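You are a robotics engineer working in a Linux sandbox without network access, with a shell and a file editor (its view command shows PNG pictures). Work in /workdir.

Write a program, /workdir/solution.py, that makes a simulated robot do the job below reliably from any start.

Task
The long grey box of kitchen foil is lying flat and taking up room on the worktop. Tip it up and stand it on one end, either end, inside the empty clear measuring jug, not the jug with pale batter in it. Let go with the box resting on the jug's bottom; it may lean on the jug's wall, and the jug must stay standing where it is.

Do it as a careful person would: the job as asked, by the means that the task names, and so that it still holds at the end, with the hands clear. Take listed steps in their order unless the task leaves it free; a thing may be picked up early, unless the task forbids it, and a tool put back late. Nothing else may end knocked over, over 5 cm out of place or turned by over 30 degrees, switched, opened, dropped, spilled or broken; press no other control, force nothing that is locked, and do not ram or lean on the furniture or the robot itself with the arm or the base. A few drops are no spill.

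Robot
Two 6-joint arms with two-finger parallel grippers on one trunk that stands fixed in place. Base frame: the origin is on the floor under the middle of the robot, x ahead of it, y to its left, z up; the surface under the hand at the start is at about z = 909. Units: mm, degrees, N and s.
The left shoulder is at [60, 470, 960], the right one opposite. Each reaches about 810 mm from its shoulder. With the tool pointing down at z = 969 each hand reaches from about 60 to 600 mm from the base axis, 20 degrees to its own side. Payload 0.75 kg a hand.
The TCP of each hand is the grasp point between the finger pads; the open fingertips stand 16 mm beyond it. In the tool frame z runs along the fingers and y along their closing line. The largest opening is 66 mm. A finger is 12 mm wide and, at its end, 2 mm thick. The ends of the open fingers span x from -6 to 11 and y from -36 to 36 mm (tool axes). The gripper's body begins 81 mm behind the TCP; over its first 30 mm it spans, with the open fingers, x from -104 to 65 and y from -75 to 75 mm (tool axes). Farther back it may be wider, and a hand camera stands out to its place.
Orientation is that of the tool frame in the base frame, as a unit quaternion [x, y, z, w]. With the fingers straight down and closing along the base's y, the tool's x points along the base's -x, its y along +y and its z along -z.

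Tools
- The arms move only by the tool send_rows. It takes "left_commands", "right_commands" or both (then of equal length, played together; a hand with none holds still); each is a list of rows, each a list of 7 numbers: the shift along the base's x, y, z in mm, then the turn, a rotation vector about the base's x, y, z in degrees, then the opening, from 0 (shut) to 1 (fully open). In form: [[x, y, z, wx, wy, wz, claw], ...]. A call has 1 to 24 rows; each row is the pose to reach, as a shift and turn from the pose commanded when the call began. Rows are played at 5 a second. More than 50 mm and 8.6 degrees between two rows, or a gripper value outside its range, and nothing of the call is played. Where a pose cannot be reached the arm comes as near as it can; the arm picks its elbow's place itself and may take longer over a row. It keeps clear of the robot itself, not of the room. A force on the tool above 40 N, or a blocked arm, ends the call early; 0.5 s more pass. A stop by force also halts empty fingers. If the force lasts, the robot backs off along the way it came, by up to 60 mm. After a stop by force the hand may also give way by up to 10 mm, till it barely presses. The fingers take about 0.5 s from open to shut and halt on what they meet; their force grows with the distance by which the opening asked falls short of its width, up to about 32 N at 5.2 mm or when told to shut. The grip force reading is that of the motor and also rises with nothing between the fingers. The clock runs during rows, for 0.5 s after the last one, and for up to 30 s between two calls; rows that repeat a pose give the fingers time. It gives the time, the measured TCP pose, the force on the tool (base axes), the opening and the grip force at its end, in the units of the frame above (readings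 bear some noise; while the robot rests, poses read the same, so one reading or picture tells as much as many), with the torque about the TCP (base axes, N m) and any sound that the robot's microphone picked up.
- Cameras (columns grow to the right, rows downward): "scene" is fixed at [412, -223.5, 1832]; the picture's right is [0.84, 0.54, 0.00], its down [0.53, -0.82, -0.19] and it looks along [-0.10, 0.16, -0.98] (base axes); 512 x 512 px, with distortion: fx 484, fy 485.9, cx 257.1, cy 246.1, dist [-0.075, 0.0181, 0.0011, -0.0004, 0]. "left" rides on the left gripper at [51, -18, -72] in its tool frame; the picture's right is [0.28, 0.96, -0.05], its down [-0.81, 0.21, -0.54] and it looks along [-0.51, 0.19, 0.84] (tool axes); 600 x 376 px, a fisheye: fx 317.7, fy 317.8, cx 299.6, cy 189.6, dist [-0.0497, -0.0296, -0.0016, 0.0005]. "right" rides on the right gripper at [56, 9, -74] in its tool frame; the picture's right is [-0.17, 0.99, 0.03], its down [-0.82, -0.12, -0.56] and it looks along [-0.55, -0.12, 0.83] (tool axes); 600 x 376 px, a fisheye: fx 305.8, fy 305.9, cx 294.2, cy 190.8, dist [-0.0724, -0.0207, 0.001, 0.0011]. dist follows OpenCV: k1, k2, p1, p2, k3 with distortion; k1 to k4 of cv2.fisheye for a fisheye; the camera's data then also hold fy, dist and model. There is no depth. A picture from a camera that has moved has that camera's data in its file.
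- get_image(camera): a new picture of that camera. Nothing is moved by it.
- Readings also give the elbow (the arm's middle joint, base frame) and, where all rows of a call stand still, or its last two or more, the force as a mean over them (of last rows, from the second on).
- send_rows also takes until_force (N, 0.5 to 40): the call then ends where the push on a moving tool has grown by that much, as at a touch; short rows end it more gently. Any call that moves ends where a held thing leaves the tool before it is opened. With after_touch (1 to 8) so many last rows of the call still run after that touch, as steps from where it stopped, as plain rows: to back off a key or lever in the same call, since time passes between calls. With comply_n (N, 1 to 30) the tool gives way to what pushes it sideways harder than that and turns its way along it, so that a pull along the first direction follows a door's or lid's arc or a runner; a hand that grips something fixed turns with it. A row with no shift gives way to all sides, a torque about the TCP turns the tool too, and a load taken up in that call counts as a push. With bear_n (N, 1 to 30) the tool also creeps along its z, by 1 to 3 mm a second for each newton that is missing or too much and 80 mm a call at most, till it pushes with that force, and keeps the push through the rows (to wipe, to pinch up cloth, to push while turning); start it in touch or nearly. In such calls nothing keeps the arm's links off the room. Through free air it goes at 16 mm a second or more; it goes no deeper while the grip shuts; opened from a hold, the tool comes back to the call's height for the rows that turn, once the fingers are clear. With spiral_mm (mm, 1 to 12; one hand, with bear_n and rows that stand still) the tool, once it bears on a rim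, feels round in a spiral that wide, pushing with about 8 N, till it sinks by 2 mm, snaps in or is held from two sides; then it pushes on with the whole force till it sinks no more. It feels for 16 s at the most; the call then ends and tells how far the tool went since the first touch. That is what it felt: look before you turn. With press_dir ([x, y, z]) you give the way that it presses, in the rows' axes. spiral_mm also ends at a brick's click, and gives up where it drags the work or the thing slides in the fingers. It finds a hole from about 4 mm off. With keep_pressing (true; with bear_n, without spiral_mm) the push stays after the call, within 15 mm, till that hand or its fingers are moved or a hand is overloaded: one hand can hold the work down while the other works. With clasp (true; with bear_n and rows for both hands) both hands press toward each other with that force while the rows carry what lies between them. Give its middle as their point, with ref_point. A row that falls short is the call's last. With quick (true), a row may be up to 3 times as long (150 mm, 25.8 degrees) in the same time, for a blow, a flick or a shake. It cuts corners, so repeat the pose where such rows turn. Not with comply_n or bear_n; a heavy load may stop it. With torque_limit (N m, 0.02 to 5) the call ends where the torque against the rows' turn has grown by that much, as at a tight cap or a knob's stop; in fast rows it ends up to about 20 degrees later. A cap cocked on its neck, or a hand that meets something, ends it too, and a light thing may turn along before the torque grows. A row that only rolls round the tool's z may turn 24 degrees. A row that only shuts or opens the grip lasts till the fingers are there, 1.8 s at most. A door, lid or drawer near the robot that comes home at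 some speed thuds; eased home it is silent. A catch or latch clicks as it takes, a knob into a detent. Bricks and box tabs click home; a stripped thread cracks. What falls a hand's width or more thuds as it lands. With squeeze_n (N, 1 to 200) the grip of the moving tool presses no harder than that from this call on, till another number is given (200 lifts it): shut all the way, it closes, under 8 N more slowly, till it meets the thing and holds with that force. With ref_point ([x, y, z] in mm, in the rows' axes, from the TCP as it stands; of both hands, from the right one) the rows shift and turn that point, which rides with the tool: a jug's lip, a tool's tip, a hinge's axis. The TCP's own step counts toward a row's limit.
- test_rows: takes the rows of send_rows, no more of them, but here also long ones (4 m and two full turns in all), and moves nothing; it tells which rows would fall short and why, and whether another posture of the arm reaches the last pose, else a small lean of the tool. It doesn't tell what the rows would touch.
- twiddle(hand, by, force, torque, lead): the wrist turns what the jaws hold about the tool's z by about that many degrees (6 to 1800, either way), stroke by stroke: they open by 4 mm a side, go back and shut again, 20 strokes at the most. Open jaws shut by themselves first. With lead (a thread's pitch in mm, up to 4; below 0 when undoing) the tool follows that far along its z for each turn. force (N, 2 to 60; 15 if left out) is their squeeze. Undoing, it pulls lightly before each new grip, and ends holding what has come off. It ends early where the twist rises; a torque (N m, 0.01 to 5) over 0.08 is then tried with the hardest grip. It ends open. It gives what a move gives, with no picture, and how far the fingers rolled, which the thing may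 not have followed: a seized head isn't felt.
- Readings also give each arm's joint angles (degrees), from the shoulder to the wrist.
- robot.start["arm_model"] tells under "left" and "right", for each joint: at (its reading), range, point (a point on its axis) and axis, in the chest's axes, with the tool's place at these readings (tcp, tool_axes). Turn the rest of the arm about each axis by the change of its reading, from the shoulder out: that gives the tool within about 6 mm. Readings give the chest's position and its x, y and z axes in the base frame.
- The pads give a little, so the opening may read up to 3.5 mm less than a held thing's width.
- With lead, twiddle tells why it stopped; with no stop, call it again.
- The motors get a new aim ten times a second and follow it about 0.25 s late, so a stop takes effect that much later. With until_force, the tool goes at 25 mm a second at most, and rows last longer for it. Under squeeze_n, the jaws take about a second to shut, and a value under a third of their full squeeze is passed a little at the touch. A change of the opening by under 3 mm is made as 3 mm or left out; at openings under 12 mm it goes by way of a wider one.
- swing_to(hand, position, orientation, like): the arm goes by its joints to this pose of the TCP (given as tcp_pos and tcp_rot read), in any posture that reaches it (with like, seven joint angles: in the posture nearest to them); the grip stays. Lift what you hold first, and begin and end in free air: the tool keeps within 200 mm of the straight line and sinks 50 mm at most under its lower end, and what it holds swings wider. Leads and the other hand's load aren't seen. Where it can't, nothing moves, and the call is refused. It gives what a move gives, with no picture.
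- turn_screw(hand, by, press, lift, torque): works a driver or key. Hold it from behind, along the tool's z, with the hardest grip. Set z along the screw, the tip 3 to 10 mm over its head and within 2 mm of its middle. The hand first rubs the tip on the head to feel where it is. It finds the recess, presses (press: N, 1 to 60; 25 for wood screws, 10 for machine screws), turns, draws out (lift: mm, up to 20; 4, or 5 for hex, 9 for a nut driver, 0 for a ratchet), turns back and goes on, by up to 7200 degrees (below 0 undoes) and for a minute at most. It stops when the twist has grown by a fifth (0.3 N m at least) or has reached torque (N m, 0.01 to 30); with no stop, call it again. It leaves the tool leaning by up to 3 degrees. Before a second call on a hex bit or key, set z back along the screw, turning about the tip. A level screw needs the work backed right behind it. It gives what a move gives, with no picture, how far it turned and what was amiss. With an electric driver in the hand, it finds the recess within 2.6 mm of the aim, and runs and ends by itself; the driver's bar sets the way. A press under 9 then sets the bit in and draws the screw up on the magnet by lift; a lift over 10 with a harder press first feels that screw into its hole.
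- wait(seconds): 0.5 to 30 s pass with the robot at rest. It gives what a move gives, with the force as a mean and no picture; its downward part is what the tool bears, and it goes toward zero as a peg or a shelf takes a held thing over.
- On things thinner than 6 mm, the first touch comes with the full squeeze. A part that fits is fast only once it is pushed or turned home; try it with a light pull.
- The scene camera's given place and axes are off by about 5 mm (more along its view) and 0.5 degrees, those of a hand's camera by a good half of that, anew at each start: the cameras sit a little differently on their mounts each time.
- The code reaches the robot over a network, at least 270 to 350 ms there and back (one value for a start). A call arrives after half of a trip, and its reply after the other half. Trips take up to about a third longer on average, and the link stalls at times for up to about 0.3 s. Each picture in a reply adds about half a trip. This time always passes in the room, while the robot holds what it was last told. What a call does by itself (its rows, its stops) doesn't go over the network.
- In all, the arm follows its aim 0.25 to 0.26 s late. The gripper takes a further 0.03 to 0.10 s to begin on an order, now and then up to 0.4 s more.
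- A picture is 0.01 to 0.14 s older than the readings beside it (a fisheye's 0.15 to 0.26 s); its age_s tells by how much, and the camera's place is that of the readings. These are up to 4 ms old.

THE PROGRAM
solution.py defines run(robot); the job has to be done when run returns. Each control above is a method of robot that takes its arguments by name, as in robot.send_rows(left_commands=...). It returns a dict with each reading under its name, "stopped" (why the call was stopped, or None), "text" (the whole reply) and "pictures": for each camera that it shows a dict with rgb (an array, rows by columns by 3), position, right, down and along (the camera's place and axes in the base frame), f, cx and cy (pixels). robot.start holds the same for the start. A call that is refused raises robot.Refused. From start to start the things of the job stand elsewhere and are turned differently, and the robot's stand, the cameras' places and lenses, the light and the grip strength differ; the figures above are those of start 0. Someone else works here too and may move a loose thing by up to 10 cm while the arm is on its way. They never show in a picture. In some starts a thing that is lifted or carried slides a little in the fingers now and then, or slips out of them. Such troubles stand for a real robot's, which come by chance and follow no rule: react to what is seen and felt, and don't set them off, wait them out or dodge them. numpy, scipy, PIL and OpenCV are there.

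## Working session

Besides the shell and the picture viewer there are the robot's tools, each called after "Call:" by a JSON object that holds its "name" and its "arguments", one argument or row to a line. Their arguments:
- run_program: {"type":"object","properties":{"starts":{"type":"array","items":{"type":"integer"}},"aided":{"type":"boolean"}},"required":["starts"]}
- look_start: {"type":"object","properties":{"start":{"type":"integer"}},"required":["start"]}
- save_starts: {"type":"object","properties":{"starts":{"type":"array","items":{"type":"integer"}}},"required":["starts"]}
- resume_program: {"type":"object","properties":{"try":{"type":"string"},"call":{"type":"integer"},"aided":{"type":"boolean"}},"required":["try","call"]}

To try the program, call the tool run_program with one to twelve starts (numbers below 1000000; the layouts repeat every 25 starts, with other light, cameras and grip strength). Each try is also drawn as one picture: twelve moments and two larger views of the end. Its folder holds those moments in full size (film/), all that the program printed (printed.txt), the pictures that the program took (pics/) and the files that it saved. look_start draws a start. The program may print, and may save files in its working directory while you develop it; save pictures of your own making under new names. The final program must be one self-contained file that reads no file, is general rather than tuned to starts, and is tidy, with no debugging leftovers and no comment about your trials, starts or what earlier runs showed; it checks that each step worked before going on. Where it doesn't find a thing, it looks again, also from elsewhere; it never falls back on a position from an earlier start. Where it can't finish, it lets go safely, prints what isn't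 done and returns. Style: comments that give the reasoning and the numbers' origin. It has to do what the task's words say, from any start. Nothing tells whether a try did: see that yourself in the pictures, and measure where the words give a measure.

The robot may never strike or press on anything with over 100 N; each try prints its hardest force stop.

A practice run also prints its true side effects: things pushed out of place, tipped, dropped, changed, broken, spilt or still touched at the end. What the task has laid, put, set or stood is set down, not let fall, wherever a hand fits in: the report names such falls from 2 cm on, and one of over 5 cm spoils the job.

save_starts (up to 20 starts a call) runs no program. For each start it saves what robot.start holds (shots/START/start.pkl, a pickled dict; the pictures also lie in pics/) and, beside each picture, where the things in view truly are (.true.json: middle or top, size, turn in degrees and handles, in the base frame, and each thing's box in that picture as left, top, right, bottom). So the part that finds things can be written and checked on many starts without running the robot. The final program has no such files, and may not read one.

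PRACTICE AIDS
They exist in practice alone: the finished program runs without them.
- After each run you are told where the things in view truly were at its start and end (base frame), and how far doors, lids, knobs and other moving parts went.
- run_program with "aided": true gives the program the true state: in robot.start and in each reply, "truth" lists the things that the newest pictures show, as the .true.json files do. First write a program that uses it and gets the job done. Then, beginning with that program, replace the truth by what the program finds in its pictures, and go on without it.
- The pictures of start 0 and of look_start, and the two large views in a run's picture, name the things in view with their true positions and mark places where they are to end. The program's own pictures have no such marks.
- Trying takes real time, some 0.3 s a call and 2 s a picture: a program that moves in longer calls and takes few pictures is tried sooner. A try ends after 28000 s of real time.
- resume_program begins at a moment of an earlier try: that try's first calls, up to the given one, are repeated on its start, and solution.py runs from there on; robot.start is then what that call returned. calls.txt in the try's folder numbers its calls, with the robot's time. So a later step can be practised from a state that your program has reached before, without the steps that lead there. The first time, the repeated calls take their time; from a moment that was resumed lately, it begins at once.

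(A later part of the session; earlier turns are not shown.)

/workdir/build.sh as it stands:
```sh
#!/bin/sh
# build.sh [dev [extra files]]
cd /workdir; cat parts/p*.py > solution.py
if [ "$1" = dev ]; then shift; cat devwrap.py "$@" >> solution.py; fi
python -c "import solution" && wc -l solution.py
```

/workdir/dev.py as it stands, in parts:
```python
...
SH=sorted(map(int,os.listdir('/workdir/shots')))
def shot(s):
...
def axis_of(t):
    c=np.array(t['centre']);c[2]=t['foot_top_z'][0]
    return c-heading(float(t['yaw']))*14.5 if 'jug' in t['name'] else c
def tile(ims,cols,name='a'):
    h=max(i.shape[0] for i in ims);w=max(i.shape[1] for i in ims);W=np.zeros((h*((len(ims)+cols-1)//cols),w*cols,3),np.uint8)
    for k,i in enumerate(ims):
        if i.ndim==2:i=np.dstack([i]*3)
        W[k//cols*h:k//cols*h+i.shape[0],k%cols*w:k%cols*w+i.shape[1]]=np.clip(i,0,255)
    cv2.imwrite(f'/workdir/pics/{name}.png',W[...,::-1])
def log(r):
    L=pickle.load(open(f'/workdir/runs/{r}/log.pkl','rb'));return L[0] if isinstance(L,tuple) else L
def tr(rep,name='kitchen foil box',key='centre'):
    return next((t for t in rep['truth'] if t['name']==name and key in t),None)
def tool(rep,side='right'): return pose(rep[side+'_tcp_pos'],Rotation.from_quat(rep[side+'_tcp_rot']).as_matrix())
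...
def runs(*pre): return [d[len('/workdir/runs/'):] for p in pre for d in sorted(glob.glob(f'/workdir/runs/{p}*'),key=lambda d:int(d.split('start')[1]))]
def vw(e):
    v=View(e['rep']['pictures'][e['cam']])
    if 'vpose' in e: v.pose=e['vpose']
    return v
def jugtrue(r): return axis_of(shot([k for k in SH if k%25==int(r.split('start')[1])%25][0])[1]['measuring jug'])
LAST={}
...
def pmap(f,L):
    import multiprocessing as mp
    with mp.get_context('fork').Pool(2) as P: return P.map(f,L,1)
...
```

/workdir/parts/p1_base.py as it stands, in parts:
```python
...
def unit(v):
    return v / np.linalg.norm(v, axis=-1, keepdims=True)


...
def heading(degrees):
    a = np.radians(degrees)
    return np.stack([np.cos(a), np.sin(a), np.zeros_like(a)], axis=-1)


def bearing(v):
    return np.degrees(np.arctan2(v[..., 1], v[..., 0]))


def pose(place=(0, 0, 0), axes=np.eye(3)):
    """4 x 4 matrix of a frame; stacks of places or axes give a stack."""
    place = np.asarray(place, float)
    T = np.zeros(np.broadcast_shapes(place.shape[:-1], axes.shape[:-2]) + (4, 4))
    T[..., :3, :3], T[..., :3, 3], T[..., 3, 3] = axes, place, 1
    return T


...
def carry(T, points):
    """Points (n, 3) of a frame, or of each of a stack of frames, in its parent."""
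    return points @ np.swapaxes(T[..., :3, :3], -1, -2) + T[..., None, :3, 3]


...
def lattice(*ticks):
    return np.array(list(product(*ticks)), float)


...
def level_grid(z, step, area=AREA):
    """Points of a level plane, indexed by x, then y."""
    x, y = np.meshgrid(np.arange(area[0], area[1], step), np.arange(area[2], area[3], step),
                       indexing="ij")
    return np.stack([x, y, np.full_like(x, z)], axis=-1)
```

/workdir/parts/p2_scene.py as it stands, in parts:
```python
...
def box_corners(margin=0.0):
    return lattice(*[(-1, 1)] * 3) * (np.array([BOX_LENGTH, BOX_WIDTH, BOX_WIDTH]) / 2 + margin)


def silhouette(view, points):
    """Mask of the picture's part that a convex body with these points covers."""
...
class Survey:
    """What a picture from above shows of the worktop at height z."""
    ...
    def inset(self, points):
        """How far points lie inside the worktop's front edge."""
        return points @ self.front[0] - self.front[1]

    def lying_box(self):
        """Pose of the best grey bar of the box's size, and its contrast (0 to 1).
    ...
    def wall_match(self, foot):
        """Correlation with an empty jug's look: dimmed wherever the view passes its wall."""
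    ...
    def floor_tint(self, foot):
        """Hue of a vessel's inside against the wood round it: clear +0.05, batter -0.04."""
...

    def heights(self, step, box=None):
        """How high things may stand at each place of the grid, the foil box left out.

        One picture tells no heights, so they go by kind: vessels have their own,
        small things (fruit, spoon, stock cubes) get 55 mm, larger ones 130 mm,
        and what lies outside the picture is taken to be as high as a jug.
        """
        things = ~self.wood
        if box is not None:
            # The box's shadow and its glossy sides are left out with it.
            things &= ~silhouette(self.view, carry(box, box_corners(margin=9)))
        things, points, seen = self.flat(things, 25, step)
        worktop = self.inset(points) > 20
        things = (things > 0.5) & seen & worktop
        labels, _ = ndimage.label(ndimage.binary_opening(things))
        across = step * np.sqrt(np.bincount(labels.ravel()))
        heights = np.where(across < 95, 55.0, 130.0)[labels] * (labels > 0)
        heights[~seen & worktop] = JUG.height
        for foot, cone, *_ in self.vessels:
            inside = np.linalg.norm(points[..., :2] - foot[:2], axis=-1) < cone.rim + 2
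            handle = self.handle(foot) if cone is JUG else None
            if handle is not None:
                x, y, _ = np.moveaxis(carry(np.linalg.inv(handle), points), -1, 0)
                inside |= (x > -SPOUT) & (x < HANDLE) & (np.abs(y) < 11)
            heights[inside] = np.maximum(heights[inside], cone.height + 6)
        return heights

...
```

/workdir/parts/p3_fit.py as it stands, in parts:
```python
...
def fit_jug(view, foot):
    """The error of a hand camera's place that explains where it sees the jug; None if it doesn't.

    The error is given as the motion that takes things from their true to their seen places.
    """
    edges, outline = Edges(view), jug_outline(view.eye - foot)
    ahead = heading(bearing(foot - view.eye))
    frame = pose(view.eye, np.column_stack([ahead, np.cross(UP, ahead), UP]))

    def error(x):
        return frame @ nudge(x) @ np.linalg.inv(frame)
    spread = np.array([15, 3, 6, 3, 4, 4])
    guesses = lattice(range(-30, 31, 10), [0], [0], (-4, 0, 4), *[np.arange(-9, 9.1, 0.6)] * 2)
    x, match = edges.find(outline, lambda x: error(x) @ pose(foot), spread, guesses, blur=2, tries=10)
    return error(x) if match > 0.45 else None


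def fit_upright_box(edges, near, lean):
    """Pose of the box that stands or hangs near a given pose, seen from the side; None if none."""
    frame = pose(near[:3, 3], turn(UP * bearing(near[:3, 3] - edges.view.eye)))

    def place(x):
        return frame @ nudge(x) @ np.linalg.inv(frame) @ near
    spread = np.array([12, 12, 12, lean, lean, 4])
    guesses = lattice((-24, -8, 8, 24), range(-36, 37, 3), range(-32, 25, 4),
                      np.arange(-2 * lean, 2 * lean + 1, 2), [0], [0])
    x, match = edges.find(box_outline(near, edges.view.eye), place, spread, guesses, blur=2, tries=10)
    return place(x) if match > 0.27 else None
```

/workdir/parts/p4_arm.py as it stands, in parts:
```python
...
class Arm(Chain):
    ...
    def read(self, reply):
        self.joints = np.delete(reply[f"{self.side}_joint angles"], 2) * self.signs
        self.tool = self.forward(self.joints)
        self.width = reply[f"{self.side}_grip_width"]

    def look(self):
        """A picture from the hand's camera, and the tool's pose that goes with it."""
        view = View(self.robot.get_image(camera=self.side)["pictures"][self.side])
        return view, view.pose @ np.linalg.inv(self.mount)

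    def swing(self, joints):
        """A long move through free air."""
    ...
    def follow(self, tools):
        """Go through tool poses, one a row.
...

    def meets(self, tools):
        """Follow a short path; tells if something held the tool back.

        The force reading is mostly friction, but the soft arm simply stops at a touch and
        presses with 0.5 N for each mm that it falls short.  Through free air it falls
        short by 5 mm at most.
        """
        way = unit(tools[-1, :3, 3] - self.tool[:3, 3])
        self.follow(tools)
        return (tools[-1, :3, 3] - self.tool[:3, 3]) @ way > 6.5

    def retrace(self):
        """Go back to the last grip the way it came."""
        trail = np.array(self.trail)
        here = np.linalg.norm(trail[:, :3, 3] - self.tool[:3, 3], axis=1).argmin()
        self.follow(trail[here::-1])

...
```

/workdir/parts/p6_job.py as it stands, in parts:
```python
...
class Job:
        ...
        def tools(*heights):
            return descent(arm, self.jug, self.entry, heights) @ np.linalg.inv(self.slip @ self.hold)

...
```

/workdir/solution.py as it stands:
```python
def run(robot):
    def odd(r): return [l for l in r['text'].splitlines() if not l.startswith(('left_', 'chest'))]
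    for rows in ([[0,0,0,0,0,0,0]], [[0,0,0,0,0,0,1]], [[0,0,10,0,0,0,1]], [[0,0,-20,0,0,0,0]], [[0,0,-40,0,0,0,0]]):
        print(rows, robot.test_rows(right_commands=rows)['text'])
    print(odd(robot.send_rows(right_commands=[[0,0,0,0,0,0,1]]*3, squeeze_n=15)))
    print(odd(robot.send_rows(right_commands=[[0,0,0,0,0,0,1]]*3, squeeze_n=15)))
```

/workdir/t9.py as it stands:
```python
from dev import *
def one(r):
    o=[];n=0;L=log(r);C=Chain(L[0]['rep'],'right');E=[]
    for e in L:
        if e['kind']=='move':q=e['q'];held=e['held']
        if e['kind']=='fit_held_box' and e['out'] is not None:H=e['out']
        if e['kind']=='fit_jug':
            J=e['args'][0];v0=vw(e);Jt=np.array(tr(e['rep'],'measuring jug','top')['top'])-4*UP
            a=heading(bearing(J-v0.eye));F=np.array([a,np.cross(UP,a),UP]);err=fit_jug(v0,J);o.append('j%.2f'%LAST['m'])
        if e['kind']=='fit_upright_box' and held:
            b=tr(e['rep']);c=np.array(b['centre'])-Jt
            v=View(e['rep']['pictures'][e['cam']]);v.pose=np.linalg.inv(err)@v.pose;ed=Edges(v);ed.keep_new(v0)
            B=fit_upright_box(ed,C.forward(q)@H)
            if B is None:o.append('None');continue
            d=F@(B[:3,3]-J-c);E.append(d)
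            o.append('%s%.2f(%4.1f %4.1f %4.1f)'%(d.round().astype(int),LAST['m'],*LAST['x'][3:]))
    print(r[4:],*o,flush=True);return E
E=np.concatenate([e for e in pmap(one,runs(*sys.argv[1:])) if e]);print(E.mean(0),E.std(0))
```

View /workdir/pics/a.png

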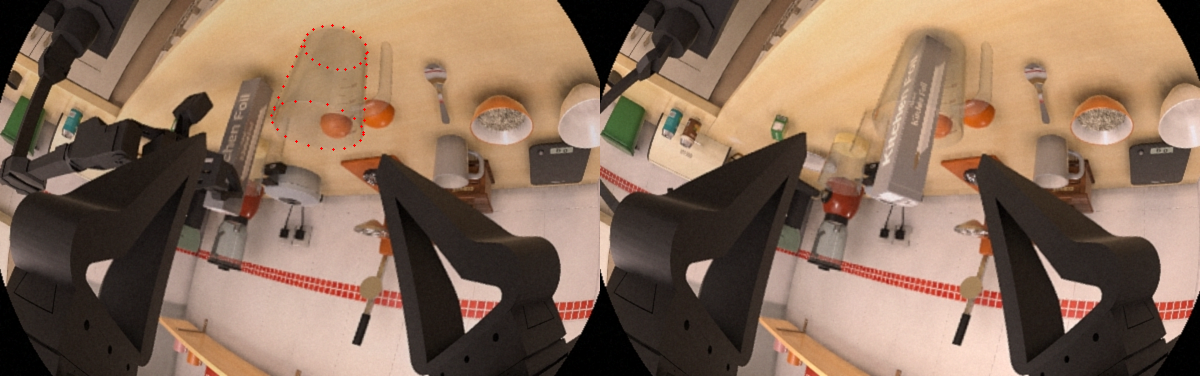

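```bash
cd /workdir && cat > x_overview.py <<'E'

def _run(robot):
    arms = [Arm(robot, s) for s in ("right", "left")]
    for a in arms: a.swing(a.REST)
    robot.get_image(camera="scene")
    for a in arms:
        for t in (10, 35, 60):
            a.swing(np.array([-t * np.sign(a.shoulder[1]), -10, 55, 0, 117, 0])); a.look()
        a.swing(a.REST)
E
./build.sh dev x_overview.py
```

```text
1237 solution.py
```

Call:
{"name": "run_program", "arguments": {
  "starts": [0,3,8,11,14,17,26,29],
  "aided": true
}}

```text
start 0: the program ran to its end; ended at 23 s after 17 calls; force stops 0; side effects: none; picture: runs/011_start0/film.png
truly, at the start (base frame, mm): kitchen foil box middle [429.0, -262.0, 931.0], turned 80.0 degrees; measuring jug top [422.0, 51.0, 913.0], turned 90.0 degrees; measuring jug middle [422.0, 65.0, 981.0], turned 90.0 degrees; tumbler middle [552.0, -219.0, 958.0], turned 112.0 degrees; dessert spoon middle [591.0, 114.0, 915.0], turned 54.0 degrees; orange half middle [604.0, 18.0, 926.0], turned 44.0 degrees; orange half middle [573.0, -102.0, 926.0], turned 137.0 degrees; stock cubes box middle [421.0, -494.0, 934.0], turned 53.0 degrees; batter jug middle [591.0, -380.0, 981.0], turned -90.0 degrees; rice bowl middle [544.0, 268.0, 934.0], turned 93.0 degrees
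truly, at the end (base frame, mm): kitchen foil box middle [429.0, -262.0, 931.0], turned 80.0 degrees; measuring jug top [422.0, 51.0, 913.0], turned 90.0 degrees; stock cubes box middle [421.0, -494.0, 934.0], turned 53.0 degrees; batter jug middle [591.0, -380.0, 981.0], turned -90.0 degrees; rice bowl middle [544.0, 268.0, 934.0], turned 93.0 degrees; cereal bowl middle [632.0, 440.0, 940.0], turned 90.0 degrees; tumbler middle [552.0, -219.0, 958.0], turned 112.0 degrees; side plate middle [620.0, -650.0, 921.0], turned 90.0 degrees

start 3: the program ran to its end; ended at 21 s after 17 calls; force stops 0; side effects: none; picture: runs/011_start3/film.png
truly, at the start (base frame, mm): kitchen foil box middle [443.0, -265.0, 930.0], turned 94.0 degrees; measuring jug top [426.0, 36.0, 911.0], turned 91.0 degrees; cereal bowl middle [627.0, 431.0, 939.0], turned 91.0 degrees; orange half middle [559.0, -114.0, 925.0], turned 45.0 degrees; rice bowl middle [537.0, 236.0, 933.0], turned 139.0 degrees; batter jug middle [607.0, -389.0, 980.0], turned -89.0 degrees; measuring jug middle [426.0, 51.0, 980.0], turned 91.0 degrees; stock cubes box middle [448.0, -520.0, 932.0], turned 72.0 degrees; tumbler middle [656.0, -203.0, 955.0], turned 139.0 degrees; orange half middle [621.0, 29.0, 925.0], turned 72.0 degrees; dessert spoon middle [618.0, 113.0, 913.0], turned 81.0 degrees
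truly, at the end (base frame, mm): kitchen foil box middle [443.0, -265.0, 930.0], turned 94.0 degrees; measuring jug top [426.0, 36.0, 911.0], turned 91.0 degrees; stock cubes box middle [448.0, -520.0, 932.0], turned 72.0 degrees; batter jug middle [607.0, -389.0, 980.0], turned -89.0 degrees; cereal bowl middle [627.0, 431.0, 939.0], turned 91.0 degrees; rice bowl middle [537.0, 236.0, 933.0], turned 139.0 degrees; side plate middle [643.0, -659.0, 919.0], turned 91.0 degrees

start 8: the program ran to its end; ended at 22 s after 17 calls; force stops 0; side effects: none; picture: runs/011_start8/film.png
truly, at the start (base frame, mm): kitchen foil box middle [483.0, -174.0, 926.0], turned 106.0 degrees; measuring jug top [453.0, 131.0, 907.0], turned 94.0 degrees; empty drink can middle [274.0, -812.0, 965.0], turned 134.0 degrees; empty drink can middle [185.0, -818.0, 965.0], turned 94.0 degrees; measuring jug middle [452.0, 146.0, 976.0], turned 94.0 degrees; bread bin lid middle [308.0, -1022.0, 1026.0], turned to -0.0 degrees (shut 0.0, open 78.0); dessert spoon middle [592.0, 231.0, 909.0], turned 69.0 degrees; strawberry middle [668.0, -756.0, 924.0], turned 65.0 degrees; stock cubes box middle [492.0, -422.0, 928.0], turned 94.0 degrees; orange half middle [632.0, 131.0, 921.0], turned 63.0 degrees; tumbler middle [588.0, -122.0, 952.0], turned 130.0 degrees; bread bin middle [313.0, -1092.0, 1001.0], turned -176.0 degrees; strawberry middle [697.0, -787.0, 924.0], turned -178.0 degrees; saucer middle [692.0, -765.0, 915.0], turned 94.0 degrees; strawberry middle [709.0, -750.0, 924.0], turned -58.0 degrees; orange half middle [659.0, 46.0, 921.0], turned 66.0 degrees
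truly, at the end (base frame, mm): kitchen foil box middle [483.0, -174.0, 926.0], turned 106.0 degrees; measuring jug top [453.0, 131.0, 907.0], turned 94.0 degrees; stock cubes box middle [492.0, -422.0, 928.0], turned 94.0 degrees; rice bowl middle [583.0, 347.0, 929.0], turned 122.0 degrees; cereal bowl middle [637.0, 534.0, 935.0], turned 94.0 degrees; empty drink can middle [274.0, -812.0, 965.0], turned 134.0 degrees; measuring jug middle [452.0, 146.0, 976.0], turned 94.0 degrees; dessert spoon middle [592.0, 231.0, 909.0], turned 69.0 degrees; batter jug middle [651.0, -287.0, 976.0], turned -86.0 degrees; empty drink can middle [185.0, -818.0, 965.0], turned 94.0 degrees
truly, parts that move: bread bin lid turns from 0 (shut) to 78 (open) degrees: -0 at the start, -0 to -0 on the way, -0 at the end

start 11: the program ran to its end; ended at 21 s after 17 calls; force stops 0; side effects: none; picture: runs/011_start11/film.png
truly, at the start (base frame, mm): kitchen foil box middle [435.0, -230.0, 932.0], turned 81.0 degrees; measuring jug top [445.0, 69.0, 913.0], turned 87.0 degrees; measuring jug middle [445.0, 84.0, 982.0], turned 87.0 degrees; tumbler middle [534.0, -174.0, 961.0], turned 57.0 degrees; stock cubes box middle [406.0, -487.0, 934.0], turned 103.0 degrees; batter jug middle [591.0, -369.0, 982.0], turned -93.0 degrees; orange half middle [599.0, -102.0, 927.0], turned 89.0 degrees; orange half middle [624.0, 33.0, 927.0], turned 78.0 degrees; dessert spoon middle [645.0, 150.0, 915.0], turned 114.0 degrees; rice bowl middle [570.0, 277.0, 934.0], turned 52.0 degrees
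truly, at the end (base frame, mm): kitchen foil box middle [435.0, -230.0, 932.0], turned 81.0 degrees; measuring jug top [445.0, 69.0, 913.0], turned 87.0 degrees; stock cubes box middle [406.0, -487.0, 934.0], turned 103.0 degrees; batter jug middle [591.0, -369.0, 982.0], turned -93.0 degrees; rice bowl middle [570.0, 277.0, 934.0], turned 52.0 degrees; side plate middle [606.0, -641.0, 921.0], turned 87.0 degrees; tumbler middle [534.0, -174.0, 961.0], turned 57.0 degrees; cereal bowl middle [676.0, 447.0, 941.0], turned 87.0 degrees

start 14: the program ran to its end; ended at 22 s after 17 calls; force stops 0; side effects: none; picture: runs/011_start14/film.png
truly, at the start (base frame, mm): kitchen foil box middle [431.0, -319.0, 941.0], turned 101.0 degrees; measuring jug top [469.0, -14.0, 923.0], turned 85.0 degrees; measuring jug middle [470.0, 0.0, 991.0], turned 85.0 degrees; orange half middle [551.0, -153.0, 936.0], turned 67.0 degrees; tumbler middle [584.0, -310.0, 966.0], turned 141.0 degrees; batter jug middle [600.0, -458.0, 991.0], turned -95.0 degrees; stock cubes box middle [421.0, -577.0, 944.0], turned 111.0 degrees
truly, at the end (base frame, mm): kitchen foil box middle [431.0, -319.0, 941.0], turned 101.0 degrees; measuring jug top [469.0, -14.0, 923.0], turned 85.0 degrees; stock cubes box middle [421.0, -577.0, 944.0], turned 111.0 degrees; batter jug middle [600.0, -458.0, 991.0], turned -95.0 degrees; tumbler middle [584.0, -310.0, 966.0], turned 141.0 degrees; side plate middle [605.0, -729.0, 931.0], turned 85.0 degrees; orange half middle [551.0, -153.0, 936.0], turned 67.0 degrees

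start 17: the program ran to its end; ended at 22 s after 17 calls; force stops 0; side effects: none; picture: runs/011_start17/film.png
truly, at the start (base frame, mm): kitchen foil box middle [459.0, -311.0, 935.0], turned 73.0 degrees; measuring jug top [504.0, -8.0, 916.0], turned 83.0 degrees; measuring jug middle [506.0, 7.0, 985.0], turned 83.0 degrees; stock cubes box middle [427.0, -551.0, 937.0], turned 92.0 degrees; dessert spoon middle [639.0, 72.0, 918.0], turned 59.0 degrees; batter jug middle [623.0, -455.0, 985.0], turned -97.0 degrees; orange half middle [637.0, -36.0, 930.0], turned 84.0 degrees; orange half middle [618.0, -181.0, 930.0], turned 126.0 degrees; tumbler middle [684.0, -303.0, 959.0], turned 93.0 degrees
truly, at the end (base frame, mm): kitchen foil box middle [459.0, -311.0, 935.0], turned 73.0 degrees; measuring jug top [504.0, -8.0, 916.0], turned 83.0 degrees; stock cubes box middle [427.0, -551.0, 937.0], turned 92.0 degrees; batter jug middle [623.0, -455.0, 985.0], turned -97.0 degrees; tumbler middle [684.0, -303.0, 959.0], turned 93.0 degrees

start 26: the program ran to its end; ended at 22 s after 17 calls; force stops 0; side effects: none; picture: runs/011_start26/film.png
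truly, at the start (base frame, mm): kitchen foil box middle [491.0, -300.0, 937.0], turned 85.0 degrees; measuring jug top [492.0, -9.0, 918.0], turned 89.0 degrees; measuring jug middle [492.0, 5.0, 987.0], turned 89.0 degrees; tumbler middle [588.0, -248.0, 967.0], turned 70.0 degrees; stock cubes box middle [477.0, -548.0, 939.0], turned 117.0 degrees; batter jug middle [653.0, -443.0, 987.0], turned -91.0 degrees; orange half middle [671.0, -146.0, 932.0], turned 85.0 degrees; dessert spoon middle [659.0, 96.0, 920.0], turned 77.0 degrees; orange half middle [663.0, -39.0, 932.0], turned 87.0 degrees
truly, at the end (base frame, mm): kitchen foil box middle [491.0, -300.0, 937.0], turned 85.0 degrees; measuring jug top [492.0, -9.0, 918.0], turned 89.0 degrees; stock cubes box middle [477.0, -548.0, 939.0], turned 117.0 degrees; batter jug middle [653.0, -443.0, 987.0], turned -91.0 degrees; tumbler middle [588.0, -248.0, 967.0], turned 70.0 degrees

start 29: the program ran to its end; ended at 22 s after 17 calls; force stops 0; side effects: none; picture: runs/011_start29/film.png
truly, at the start (base frame, mm): kitchen foil box middle [460.0, -142.0, 936.0], turned 95.0 degrees; measuring jug top [444.0, 149.0, 918.0], turned 95.0 degrees; measuring jug middle [443.0, 164.0, 986.0], turned 95.0 degrees; orange half middle [563.0, 120.0, 931.0], turned 89.0 degrees; dessert spoon middle [602.0, 229.0, 920.0], turned 81.0 degrees; stock cubes box middle [489.0, -392.0, 939.0], turned 99.0 degrees; orange half middle [643.0, 61.0, 931.0], turned 97.0 degrees; tumbler middle [651.0, -57.0, 967.0], turned 50.0 degrees; rice bowl middle [549.0, 378.0, 939.0], turned 50.0 degrees; batter jug middle [654.0, -263.0, 986.0], turned -85.0 degrees
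truly, at the end (base frame, mm): kitchen foil box middle [460.0, -142.0, 936.0], turned 95.0 degrees; measuring jug top [444.0, 149.0, 918.0], turned 95.0 degrees; stock cubes box middle [489.0, -392.0, 939.0], turned 99.0 degrees; rice bowl middle [549.0, 378.0, 939.0], turned 50.0 degrees; cereal bowl middle [617.0, 557.0, 946.0], turned 95.0 degrees; measuring jug middle [443.0, 164.0, 986.0], turned 95.0 degrees; empty drink can middle [293.0, -799.0, 975.0], turned 135.0 degrees; empty drink can middle [203.0, -808.0, 975.0], turned 95.0 degrees; dessert spoon middle [602.0, 229.0, 920.0], turned 81.0 degrees; batter jug middle [654.0, -263.0, 986.0], turned -85.0 degrees; preparation unit top drawer middle [472.0, 382.0, 766.0], slid to 0.0 (shut 0.0, open 420.0)
truly, parts that move: preparation unit top drawer slides from 0 (shut) to 420 (open) mm: 0 at the start, 0 to 0 on the way, 0 at the end
```

```bash
cd /workdir && python - <<'E'
from dev import *
L=log('011_start8')
tile([vw(e).rgb[::-1,::-1] for e in L if e['kind']=='pic' and e['cam']!='scene'],3)
E
```

```text
(no output)
```

View /workdir/pics/a.png

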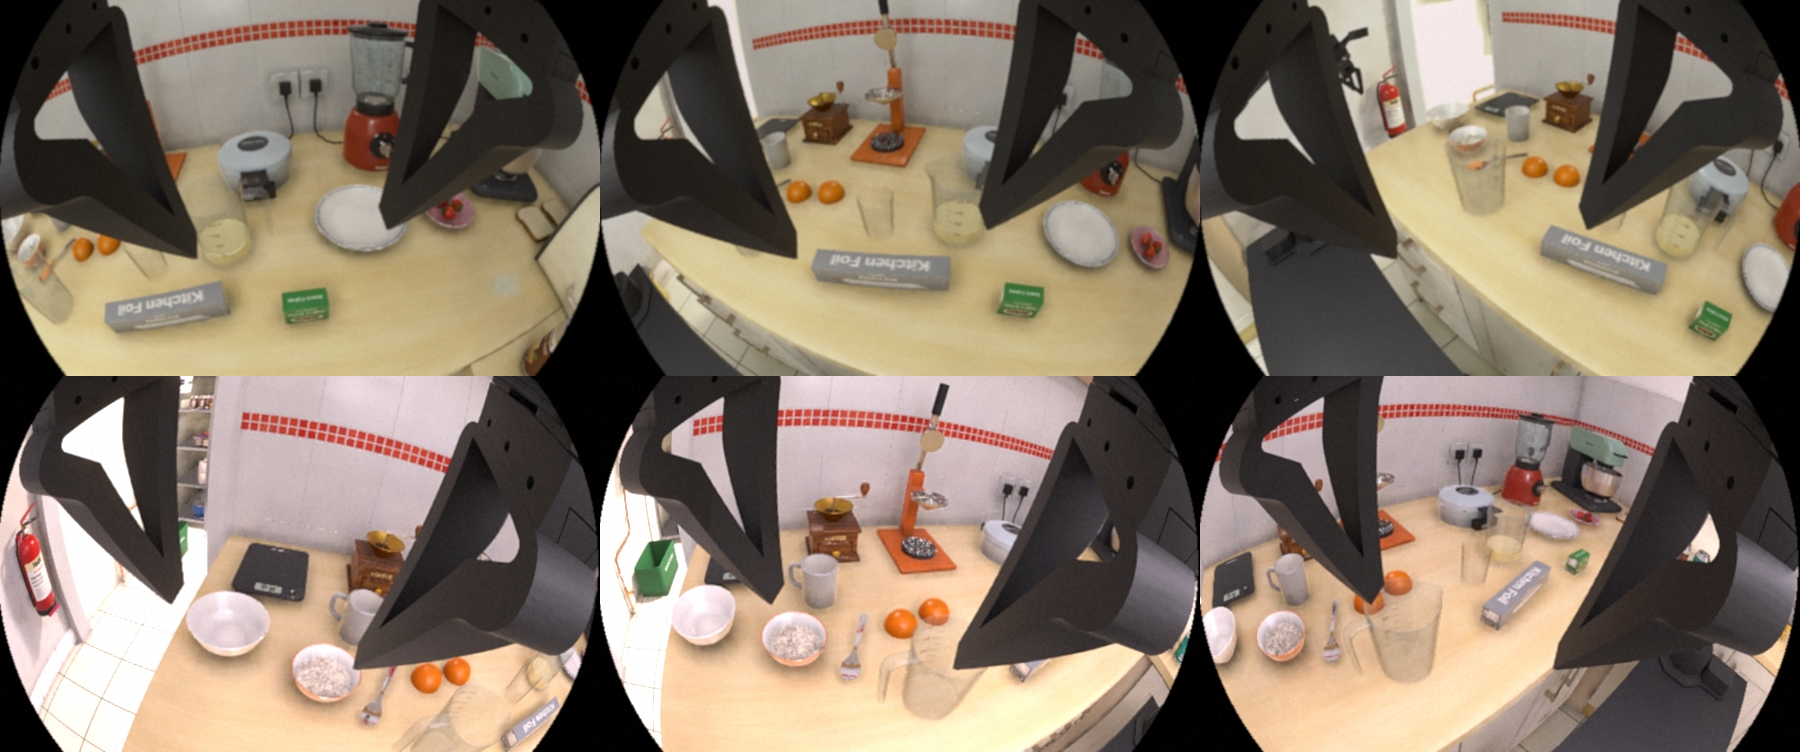

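```bash
cd /workdir && cat > t15.py <<'E'
from dev import *
def one(r):
    L=[e for e in log(r) if e['kind']=='pic'];J=jugtrue(r);S0=Survey(vw(L[0]),910.);B=np.array(tr(L[0]['rep'])['centre'])
    Bj=axis_of(shot([k for k in SH if k%25==int(r.split('start')[1])%25][0])[1]['batter jug']);out=[]
    for e in L[1:]:
        v=vw(e);S=Survey(v,910.,front=S0.front);b,c=S.lying_box();o=['%s box %.2f %s'%(e['cam'][0],c,(b[:2,3]-B[:2]).round().astype(int))]
        t=time.time();feet=level_grid(910.,90).reshape(-1,3)
        sight=unit(feet+UP*70-v.eye)@v.pose[:3,2]
        feet=feet[(sight>np.cos(np.radians(28)))&(S.inset(feet)>0)&(np.linalg.norm(feet-v.eye,axis=1)<750)];F=[]
        for f in feet:
            err=fit_jug(v,f)
            if err is not None: F.append((LAST['m'],carry(err,f[None])[0]))
        F.sort(key=lambda p:-p[0]);K=[]
        for m,p in F:
            if all(np.linalg.norm(p-k)>60 for k in K):
                K.append(p);d=p-v.eye;q=v.eye*(1,1,0)+heading(bearing(d))*np.sqrt(d@d-(v.eye[2]-910)**2)
                n='J' if np.linalg.norm(q[:2]-J[:2])<90 else 'B' if np.linalg.norm(q[:2]-Bj[:2])<90 else 'x'
                o.append('%s%.2f t%.3f w%.2f %s'%(n,m,S.floor_tint(p),S.wall_match(p),((q-J)[:2].round().astype(int),(p-J).round().astype(int)) if n=='J' else ''))
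        out.append(' '.join(o).replace('array','')+' n%d %.0fs'%(len(feet),time.time()-t))
    print(r,*out,sep='\n   ',flush=True)
pmap(one,runs('011'))
E
python t15.py
```

```text
011_start3
   r box 0.91 [7 3] n25 15s
   r box 0.88 [-5 -1] x0.49 t0.161 w0.21  n25 15s
   r box 0.79 [-13  -5] J0.53 t0.016 w0.47 (([ -8, -19]), ([ 2, -7, 18])) x0.51 t-0.357 w0.05  n21 13s
   l box 0.60 [ 379 -185] x0.46 t-0.004 w-0.17  n19 11s
   l box 0.87 [-37   3] x0.50 t-0.186 w-0.22  x0.46 t-0.285 w0.10  n24 14s
   l box 0.84 [-37   7] x0.54 t-0.376 w0.01  J0.50 t0.021 w0.46 (([-17,  -4]), ([-17,  -4,   3])) n22 12s
011_start0
   r box 0.92 [-15  16] B0.49 t0.092 w0.35  n27 16s
   r box 0.88 [-23   8] x0.51 t0.303 w0.19  x0.46 t-0.490 w0.07  B0.45 t0.003 w0.03  n25 15s
   r box 0.81 [-27   4] J0.58 t0.027 w0.47 (([-16,   9]), ([-20,   4,  -6])) x0.48 t-0.469 w0.22  n20 12s
   l box 0.79 [ 21 836] n21 13s
   l box 0.82 [17 28] J0.55 t0.018 w0.30 (([23,  8]), ([22,  8,  0])) n27 16s
   l box 0.73 [21 16] J0.57 t0.015 w0.44 (([15,  9]), ([19,  6,  5])) n22 12s
011_start8
   r box 0.80 [-17 -20] B0.46 t-0.032 w-0.25  n26 15s
   r box 0.80 [ -5 -12] n26 15s
   r box 0.77 [ 7 -4] J0.45 t0.025 w0.47 (([ 3, -2]), ([ 3, -3,  5])) n19 11s
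   l box 0.60 [ 391 -456] x0.46 t0.037 w0.26  n20 11s
   l box 0.67 [ 335 -148] J0.48 t0.019 w0.22 (([-21, -17]), ([-21, -16,   6])) n24 13s
   l box 0.87 [-53   0] n19 10s
011_start11
   r box 0.92 [  3 -28] n24 14s
   r box 0.88 [ 15 -20] x0.50 t0.246 w-0.18  n26 16s
   r box 0.78 [ 23 -12] J0.53 t0.013 w0.38 (([ 18, -26]), ([ 27, -17,  14])) n18 10s
   l box 0.51 [299 -72] x0.45 t0.004 w-0.03  n20 11s
   l box 0.74 [-5 76] J0.57 t0.005 w0.33 (([20, 14]), ([  8,  26, -13])) n24 13s
   l box 0.72 [ 3 52] J0.51 t0.009 w0.32 (([18, 28]), ([16, 29, -1])) x0.45 t0.230 w-0.23  n20 11s
011_start17
   r box 0.93 [7 1] x0.48 t0.098 w-0.06  n24 13s
   r box 0.88 [3 5] n24 13s
   r box 0.83 [-1  5] J0.49 t0.017 w0.44 (([-5,  0]), ([3, 6, 9])) n17 10s
   l box 0.42 [343 625] x0.49 t-0.003 w-0.13  n19 11s
   l box 0.54 [323 433] x0.46 t0.196 w0.24  n24 14s
   l box 0.69 [-5 33] J0.50 t0.038 w0.36 (([17,  2]), ([12,  6, -9])) n19 11s
011_start14
   r box 0.87 [11 -3] n25 14s
   r box 0.84 [11  1] n25 13s
   r box 0.80 [7 1] J0.54 t0.030 w0.30 (([ 8, -2]), ([16,  5,  2])) n18 10s
   l box 0.47 [ -1 893] n21 12s
   l box 0.56 [ 435 -171] x0.46 t-0.110 w-0.11  n26 15s
   l box 0.85 [ 43 -11] J0.50 t0.024 w0.37 (([ 1, 17]), ([ 9, 10,  1])) n22 12s
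011_start26
   r box 0.83 [-21 -18] B0.47 t-0.057 w0.07  n26 14s
   r box 0.82 [ -9 -26] n26 13s
   r box 0.81 [ 11 -30] J0.52 t0.009 w0.28 (([ 21, -25]), ([ 13, -30, -13])) n19 10s
   l box 0.61 [295 -42] x0.46 t-0.008 w0.06  n20 11s
   l box 0.65 [323 -54] n24 13s
   l box 0.69 [-5 70] n21 11s
011_start29
   r box 0.87 [18 -8] x0.45 t0.148 w0.54  n28 15s
   r box 0.81 [ 14 -16] n27 15s
   r box 0.79 [  6 -20] J0.53 t0.006 w0.53 (([ 28, -26]), ([ 31, -22,   2])) n18 10s
   l box 0.62 [ -2 -44] n22 12s
   l box 0.55 [ 398 -216] J0.57 t0.020 w0.18 (([-30, -12]), ([-14, -29,  12])) x0.46 t0.111 w0.19  n24 12s
   l box 0.76 [-22 -56] J0.54 t0.014 w0.30 (([-28, -24]), ([-20, -29,   3])) n20 11s
```

```bash
cd /workdir && sed -i 's/B=fit_upright_box(ed,C.forward(q)@H)/B=fit_upright_box(ed,C.forward(q)@H,4.0)/; s/%s%.2f(%4.1f %4.1f %4.1f)/%s%.2f/; s/,\*LAST\[.x.\]\[3:\])/)/' t9.py && python t9.py 008 009 | cut -c1-200
```

```text
start0 j0.58 [ 0 -2  0]0.51 [ 1 -2  0]0.51 [ 5 -1 -1]0.61 [ 4 -1 -3]0.41
start1 j0.56 [-4 -3  1]0.61 [-4 -3  1]0.62 [-9 -3  4]0.56 [-3 -1  0]0.45
start2 j0.53 [ 9 -1 -3]0.60 [ 7 -1 -3]0.64 [10 -1 -4]0.61 [11  0 -7]0.41
start3 j0.51 [-2 -3  2]0.55 [-2 -3  1]0.50 [-4 -2  1]0.56 [-5 -1  2]0.39
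start4 j0.57 [3 1 1]0.57 [ 7  0 -1]0.57 [4 0 2]0.54 [ 4 -1  2]0.51
start6 j0.56 [ 1 -1 -1]0.57 [ 1 -2  0]0.56 [ 3 -1  2]0.57 [ 7  0 -4]0.39
start7 j0.54 [-1 -2  0]0.55 [-3 -3  0]0.53 [-5 -2  1]0.49 [-5 -2  1]0.38
start8 j0.51 [ 2  0 -2]0.55 [ 1  1 -1]0.55 [-6 -1  4]0.53 [-5  0  2]0.40
start9 j0.52 [-1 -3 -1]0.58 [ 0 -2 -1]0.60 [-2 -2 -2]0.55 [-1  0 -3]0.38
start10 j0.55 [ 6  0 -3]0.53 [ 6  0 -2]0.53 [ 9  0 -3]0.50 [13  0 -6]0.33
start11 j0.54 [ 2 -1 -2]0.56 [ 0  1 -2]0.55 [-8  0  5]0.49 [-12   0   2]0.32
start12 j0.59 [ 3 -1 -4]0.62 [ 2 -1 -4]0.62 [ 3 -2 -2]0.63 [-1  0 -2]0.38
start13 j0.50 [4 0 0]0.57 [5 1 1]0.57 [3 0 1]0.53 [ 6 -1 -1]0.44
start14 j0.57 [4 0 0]0.65 [3 0 1]0.64 [2 0 1]0.63 [ 2  0 -1]0.48
start15 j0.59 [2 0 0]0.69 [ 3 -1  0]0.63 [2 0 1]0.61 [ 3  0 -3]0.44
start16 j0.54 [-2  0  0]0.69 [-1  0  0]0.63 [0 0 0]0.54 [1 0 0]0.43
start17 j0.58 [ 6 -1 -4]0.52 [ 6 -2 -3]0.53 [-3 -2  0]0.43 [ 1 -2 -4]0.34
start18 j0.60 [10 -2 -2]0.58 [ 9 -1 -2]0.61 [12 -1 -6]0.66 [12  0 -8]0.42
start26 j0.46 [ 5  0 -1]0.56 [ 4  0 -1]0.59 [ 6  1 -2]0.60 [ 2  0 -2]0.41
start29 j0.61 [6 3 1]0.67 [5 0 0]0.58 j0.62 [6 2 0]0.64 [ 4 -1  0]0.64 [4 1 0]0.68 [-2 -1  1]0.49
start19 j0.58 [ 4  0 -2]0.64 [ 5  1 -1]0.61 j0.58 [3 1 0]0.60 [4 1 0]0.61 j0.58 [ 3 -1 -2]0.58 [ 5  0 -1]0.57 j0.58 [ 3  0 -1]0.60 [ 4  1 -1]0.61 j0.57 [3 0 1]0.65 [6 0 0]0.59 [2 0 1]0.60 [ 3  0 -1]0.
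start30 j0.59 [ 8  0 -3]0.46 [ 8  0 -3]0.50 [ 1  0 -2]0.50 [ 7  0 -5]0.38
start33 j0.63 [ 4  0 -1]0.67 [ 2  0 -2]0.59 [-6 -1  3]0.54 [-1  0  0]0.46
start34 j0.53 [ 4  2 -1]0.51 [ 2  0 -2]0.53 [0 0 0]0.51 [ 1  0 -1]0.38
[ 2.3 -0.5 -0.9] [4.6 1.1 2.2]
```

```bash
cd /workdir && mkdir -p old && cp -r parts old/parts_009 && python - <<'E'
import re
def sub(f,a,b):
    s=open(f).read();assert s.count(a)==1,(f,a,s.count(a));open(f,'w').write(s.replace(a,b))
f='parts/p2_scene.py'
sub(f,'''    def heights(self, step, box=None):
        """How high things may stand at each place of the grid, the foil box left out.
''','''    def heights(self, step, jug, box, margin):
        """How high things may stand at each place of the grid, but for the box and a margin round it.
''')
sub(f,'''        things = ~self.wood
        if box is not None:
            # The box's shadow and its glossy sides are left out with it.
            things &= ~silhouette(self.view, carry(box, box_corners(margin=9)))
''','''        things = ~self.wood & ~silhouette(self.view, carry(box, box_corners(margin)))
''')
sub(f,'for foot, cone, *_ in self.vessels:','for foot, cone, *_ in [*self.vessels, (jug, JUG)]:')

f='parts/p3_fit.py'
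sub(f,'''    """The error of a hand camera's place that explains where it sees the jug; None if it doesn't.

    The error is given as the motion that takes things from their true to their seen places.
    """''','''    """The error of a hand camera's place that explains where it sees the jug, and the match.

    The error is given as the motion that takes things from their true to their seen places.
    A jug matches by 0.45 to 0.65, the wood's grain and the clutter mostly by under 0.35.
    """''')
sub(f,'''    return error(x) if match > 0.45 else None
''','''    return error(x), match


def spot_empty_jug(surveys):
    """Foot of the empty jug from the hands' slanted pictures, good to about 30 mm; None if none.

    Each fit takes in 9 degrees either way, so one is begun every 90 mm between the fingers.
    """
    best = (0.75, None)                          # the jug's outline and dimmed wall add up to 0.8 or more
    for survey in surveys:
        view, feet = survey.view, level_grid(survey.z, 90).reshape(-1, 3)
        sights = feet + UP * JUG.height / 2 - view.eye
        ahead = (unit(sights) @ view.pose[:3, 2] > 0.9) & (np.linalg.norm(sights, axis=1) < 650)
        for guess in feet[ahead & (survey.inset(feet) > 0)]:
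            error, match = fit_jug(view, guess)
            foot = carry(error, guess[None])[0]
            if match > 0.45 and 0 < survey.floor_tint(foot) < 0.06:
                best = max(best, (match + survey.wall_match(foot), np.append(foot[:2], survey.z)),
                           key=lambda pair: pair[0])
    return best[1]
''')
sub(f,'lattice((-24, -8, 8, 24), range(-36, 37, 3), range(-32, 25, 4),','lattice(range(-40, 41, 16), range(-54, 55, 3), range(-32, 25, 4),')

f='parts/p4_arm.py'
s=open(f).read()
a=s.index('    def meets(self, tools):');b=s.index('    def retrace(self):')
s=s[:a]+'''    def feel(self, tools):
        """Go along a finely spaced path in 8 mm steps; tells if something stopped the tool.

        The force reading is mostly friction, but the soft arm simply stays put at a touch and
        presses with 0.5 N for each mm that it falls short.  Friction can swallow one step; two
        in a row are a touch, which by then bears about 10 N.
        """
        way, stalls = unit(tools[-1, :3, 3] - tools[0, :3, 3]), 0
        while stalls < 2:
            before = self.tool[:3, 3]
            ahead = (tools[:, :3, 3] - before) @ way
            if ahead[-1] < 8:
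                return False
            self.follow(tools[ahead >= 8][:1])
            stalls = stalls + 1 if (self.tool[:3, 3] - before) @ way < 2.5 else 0
        self.sent = self.joints                  # commanded to where it stands, it stops pressing
        return True

'''+s[b:]
open(f,'w').write(s)
E
grep -n "self.sent" parts/p4_arm.py
```

```text
77:        self.sent, self.way = self.joints, np.zeros(6)
92:        tool, way = self.forward(joints), np.clip(joints - self.sent, -1, 1)
97:        self.sent, self.way = joints, way
101:        base = self.forward(self.sent)
114:            self.sent, self.way = self.joints, np.zeros(6)
125:        last, sent, way = self.joints, self.sent, self.way
133:        self.sent, self.way = sent, way
157:        self.sent = self.joints                  # commanded to where it stands, it stops pressing
168:        self.send(self.forward(np.tile(self.sent, (3, 1))), squeeze_n=self.SQUEEZE)
```

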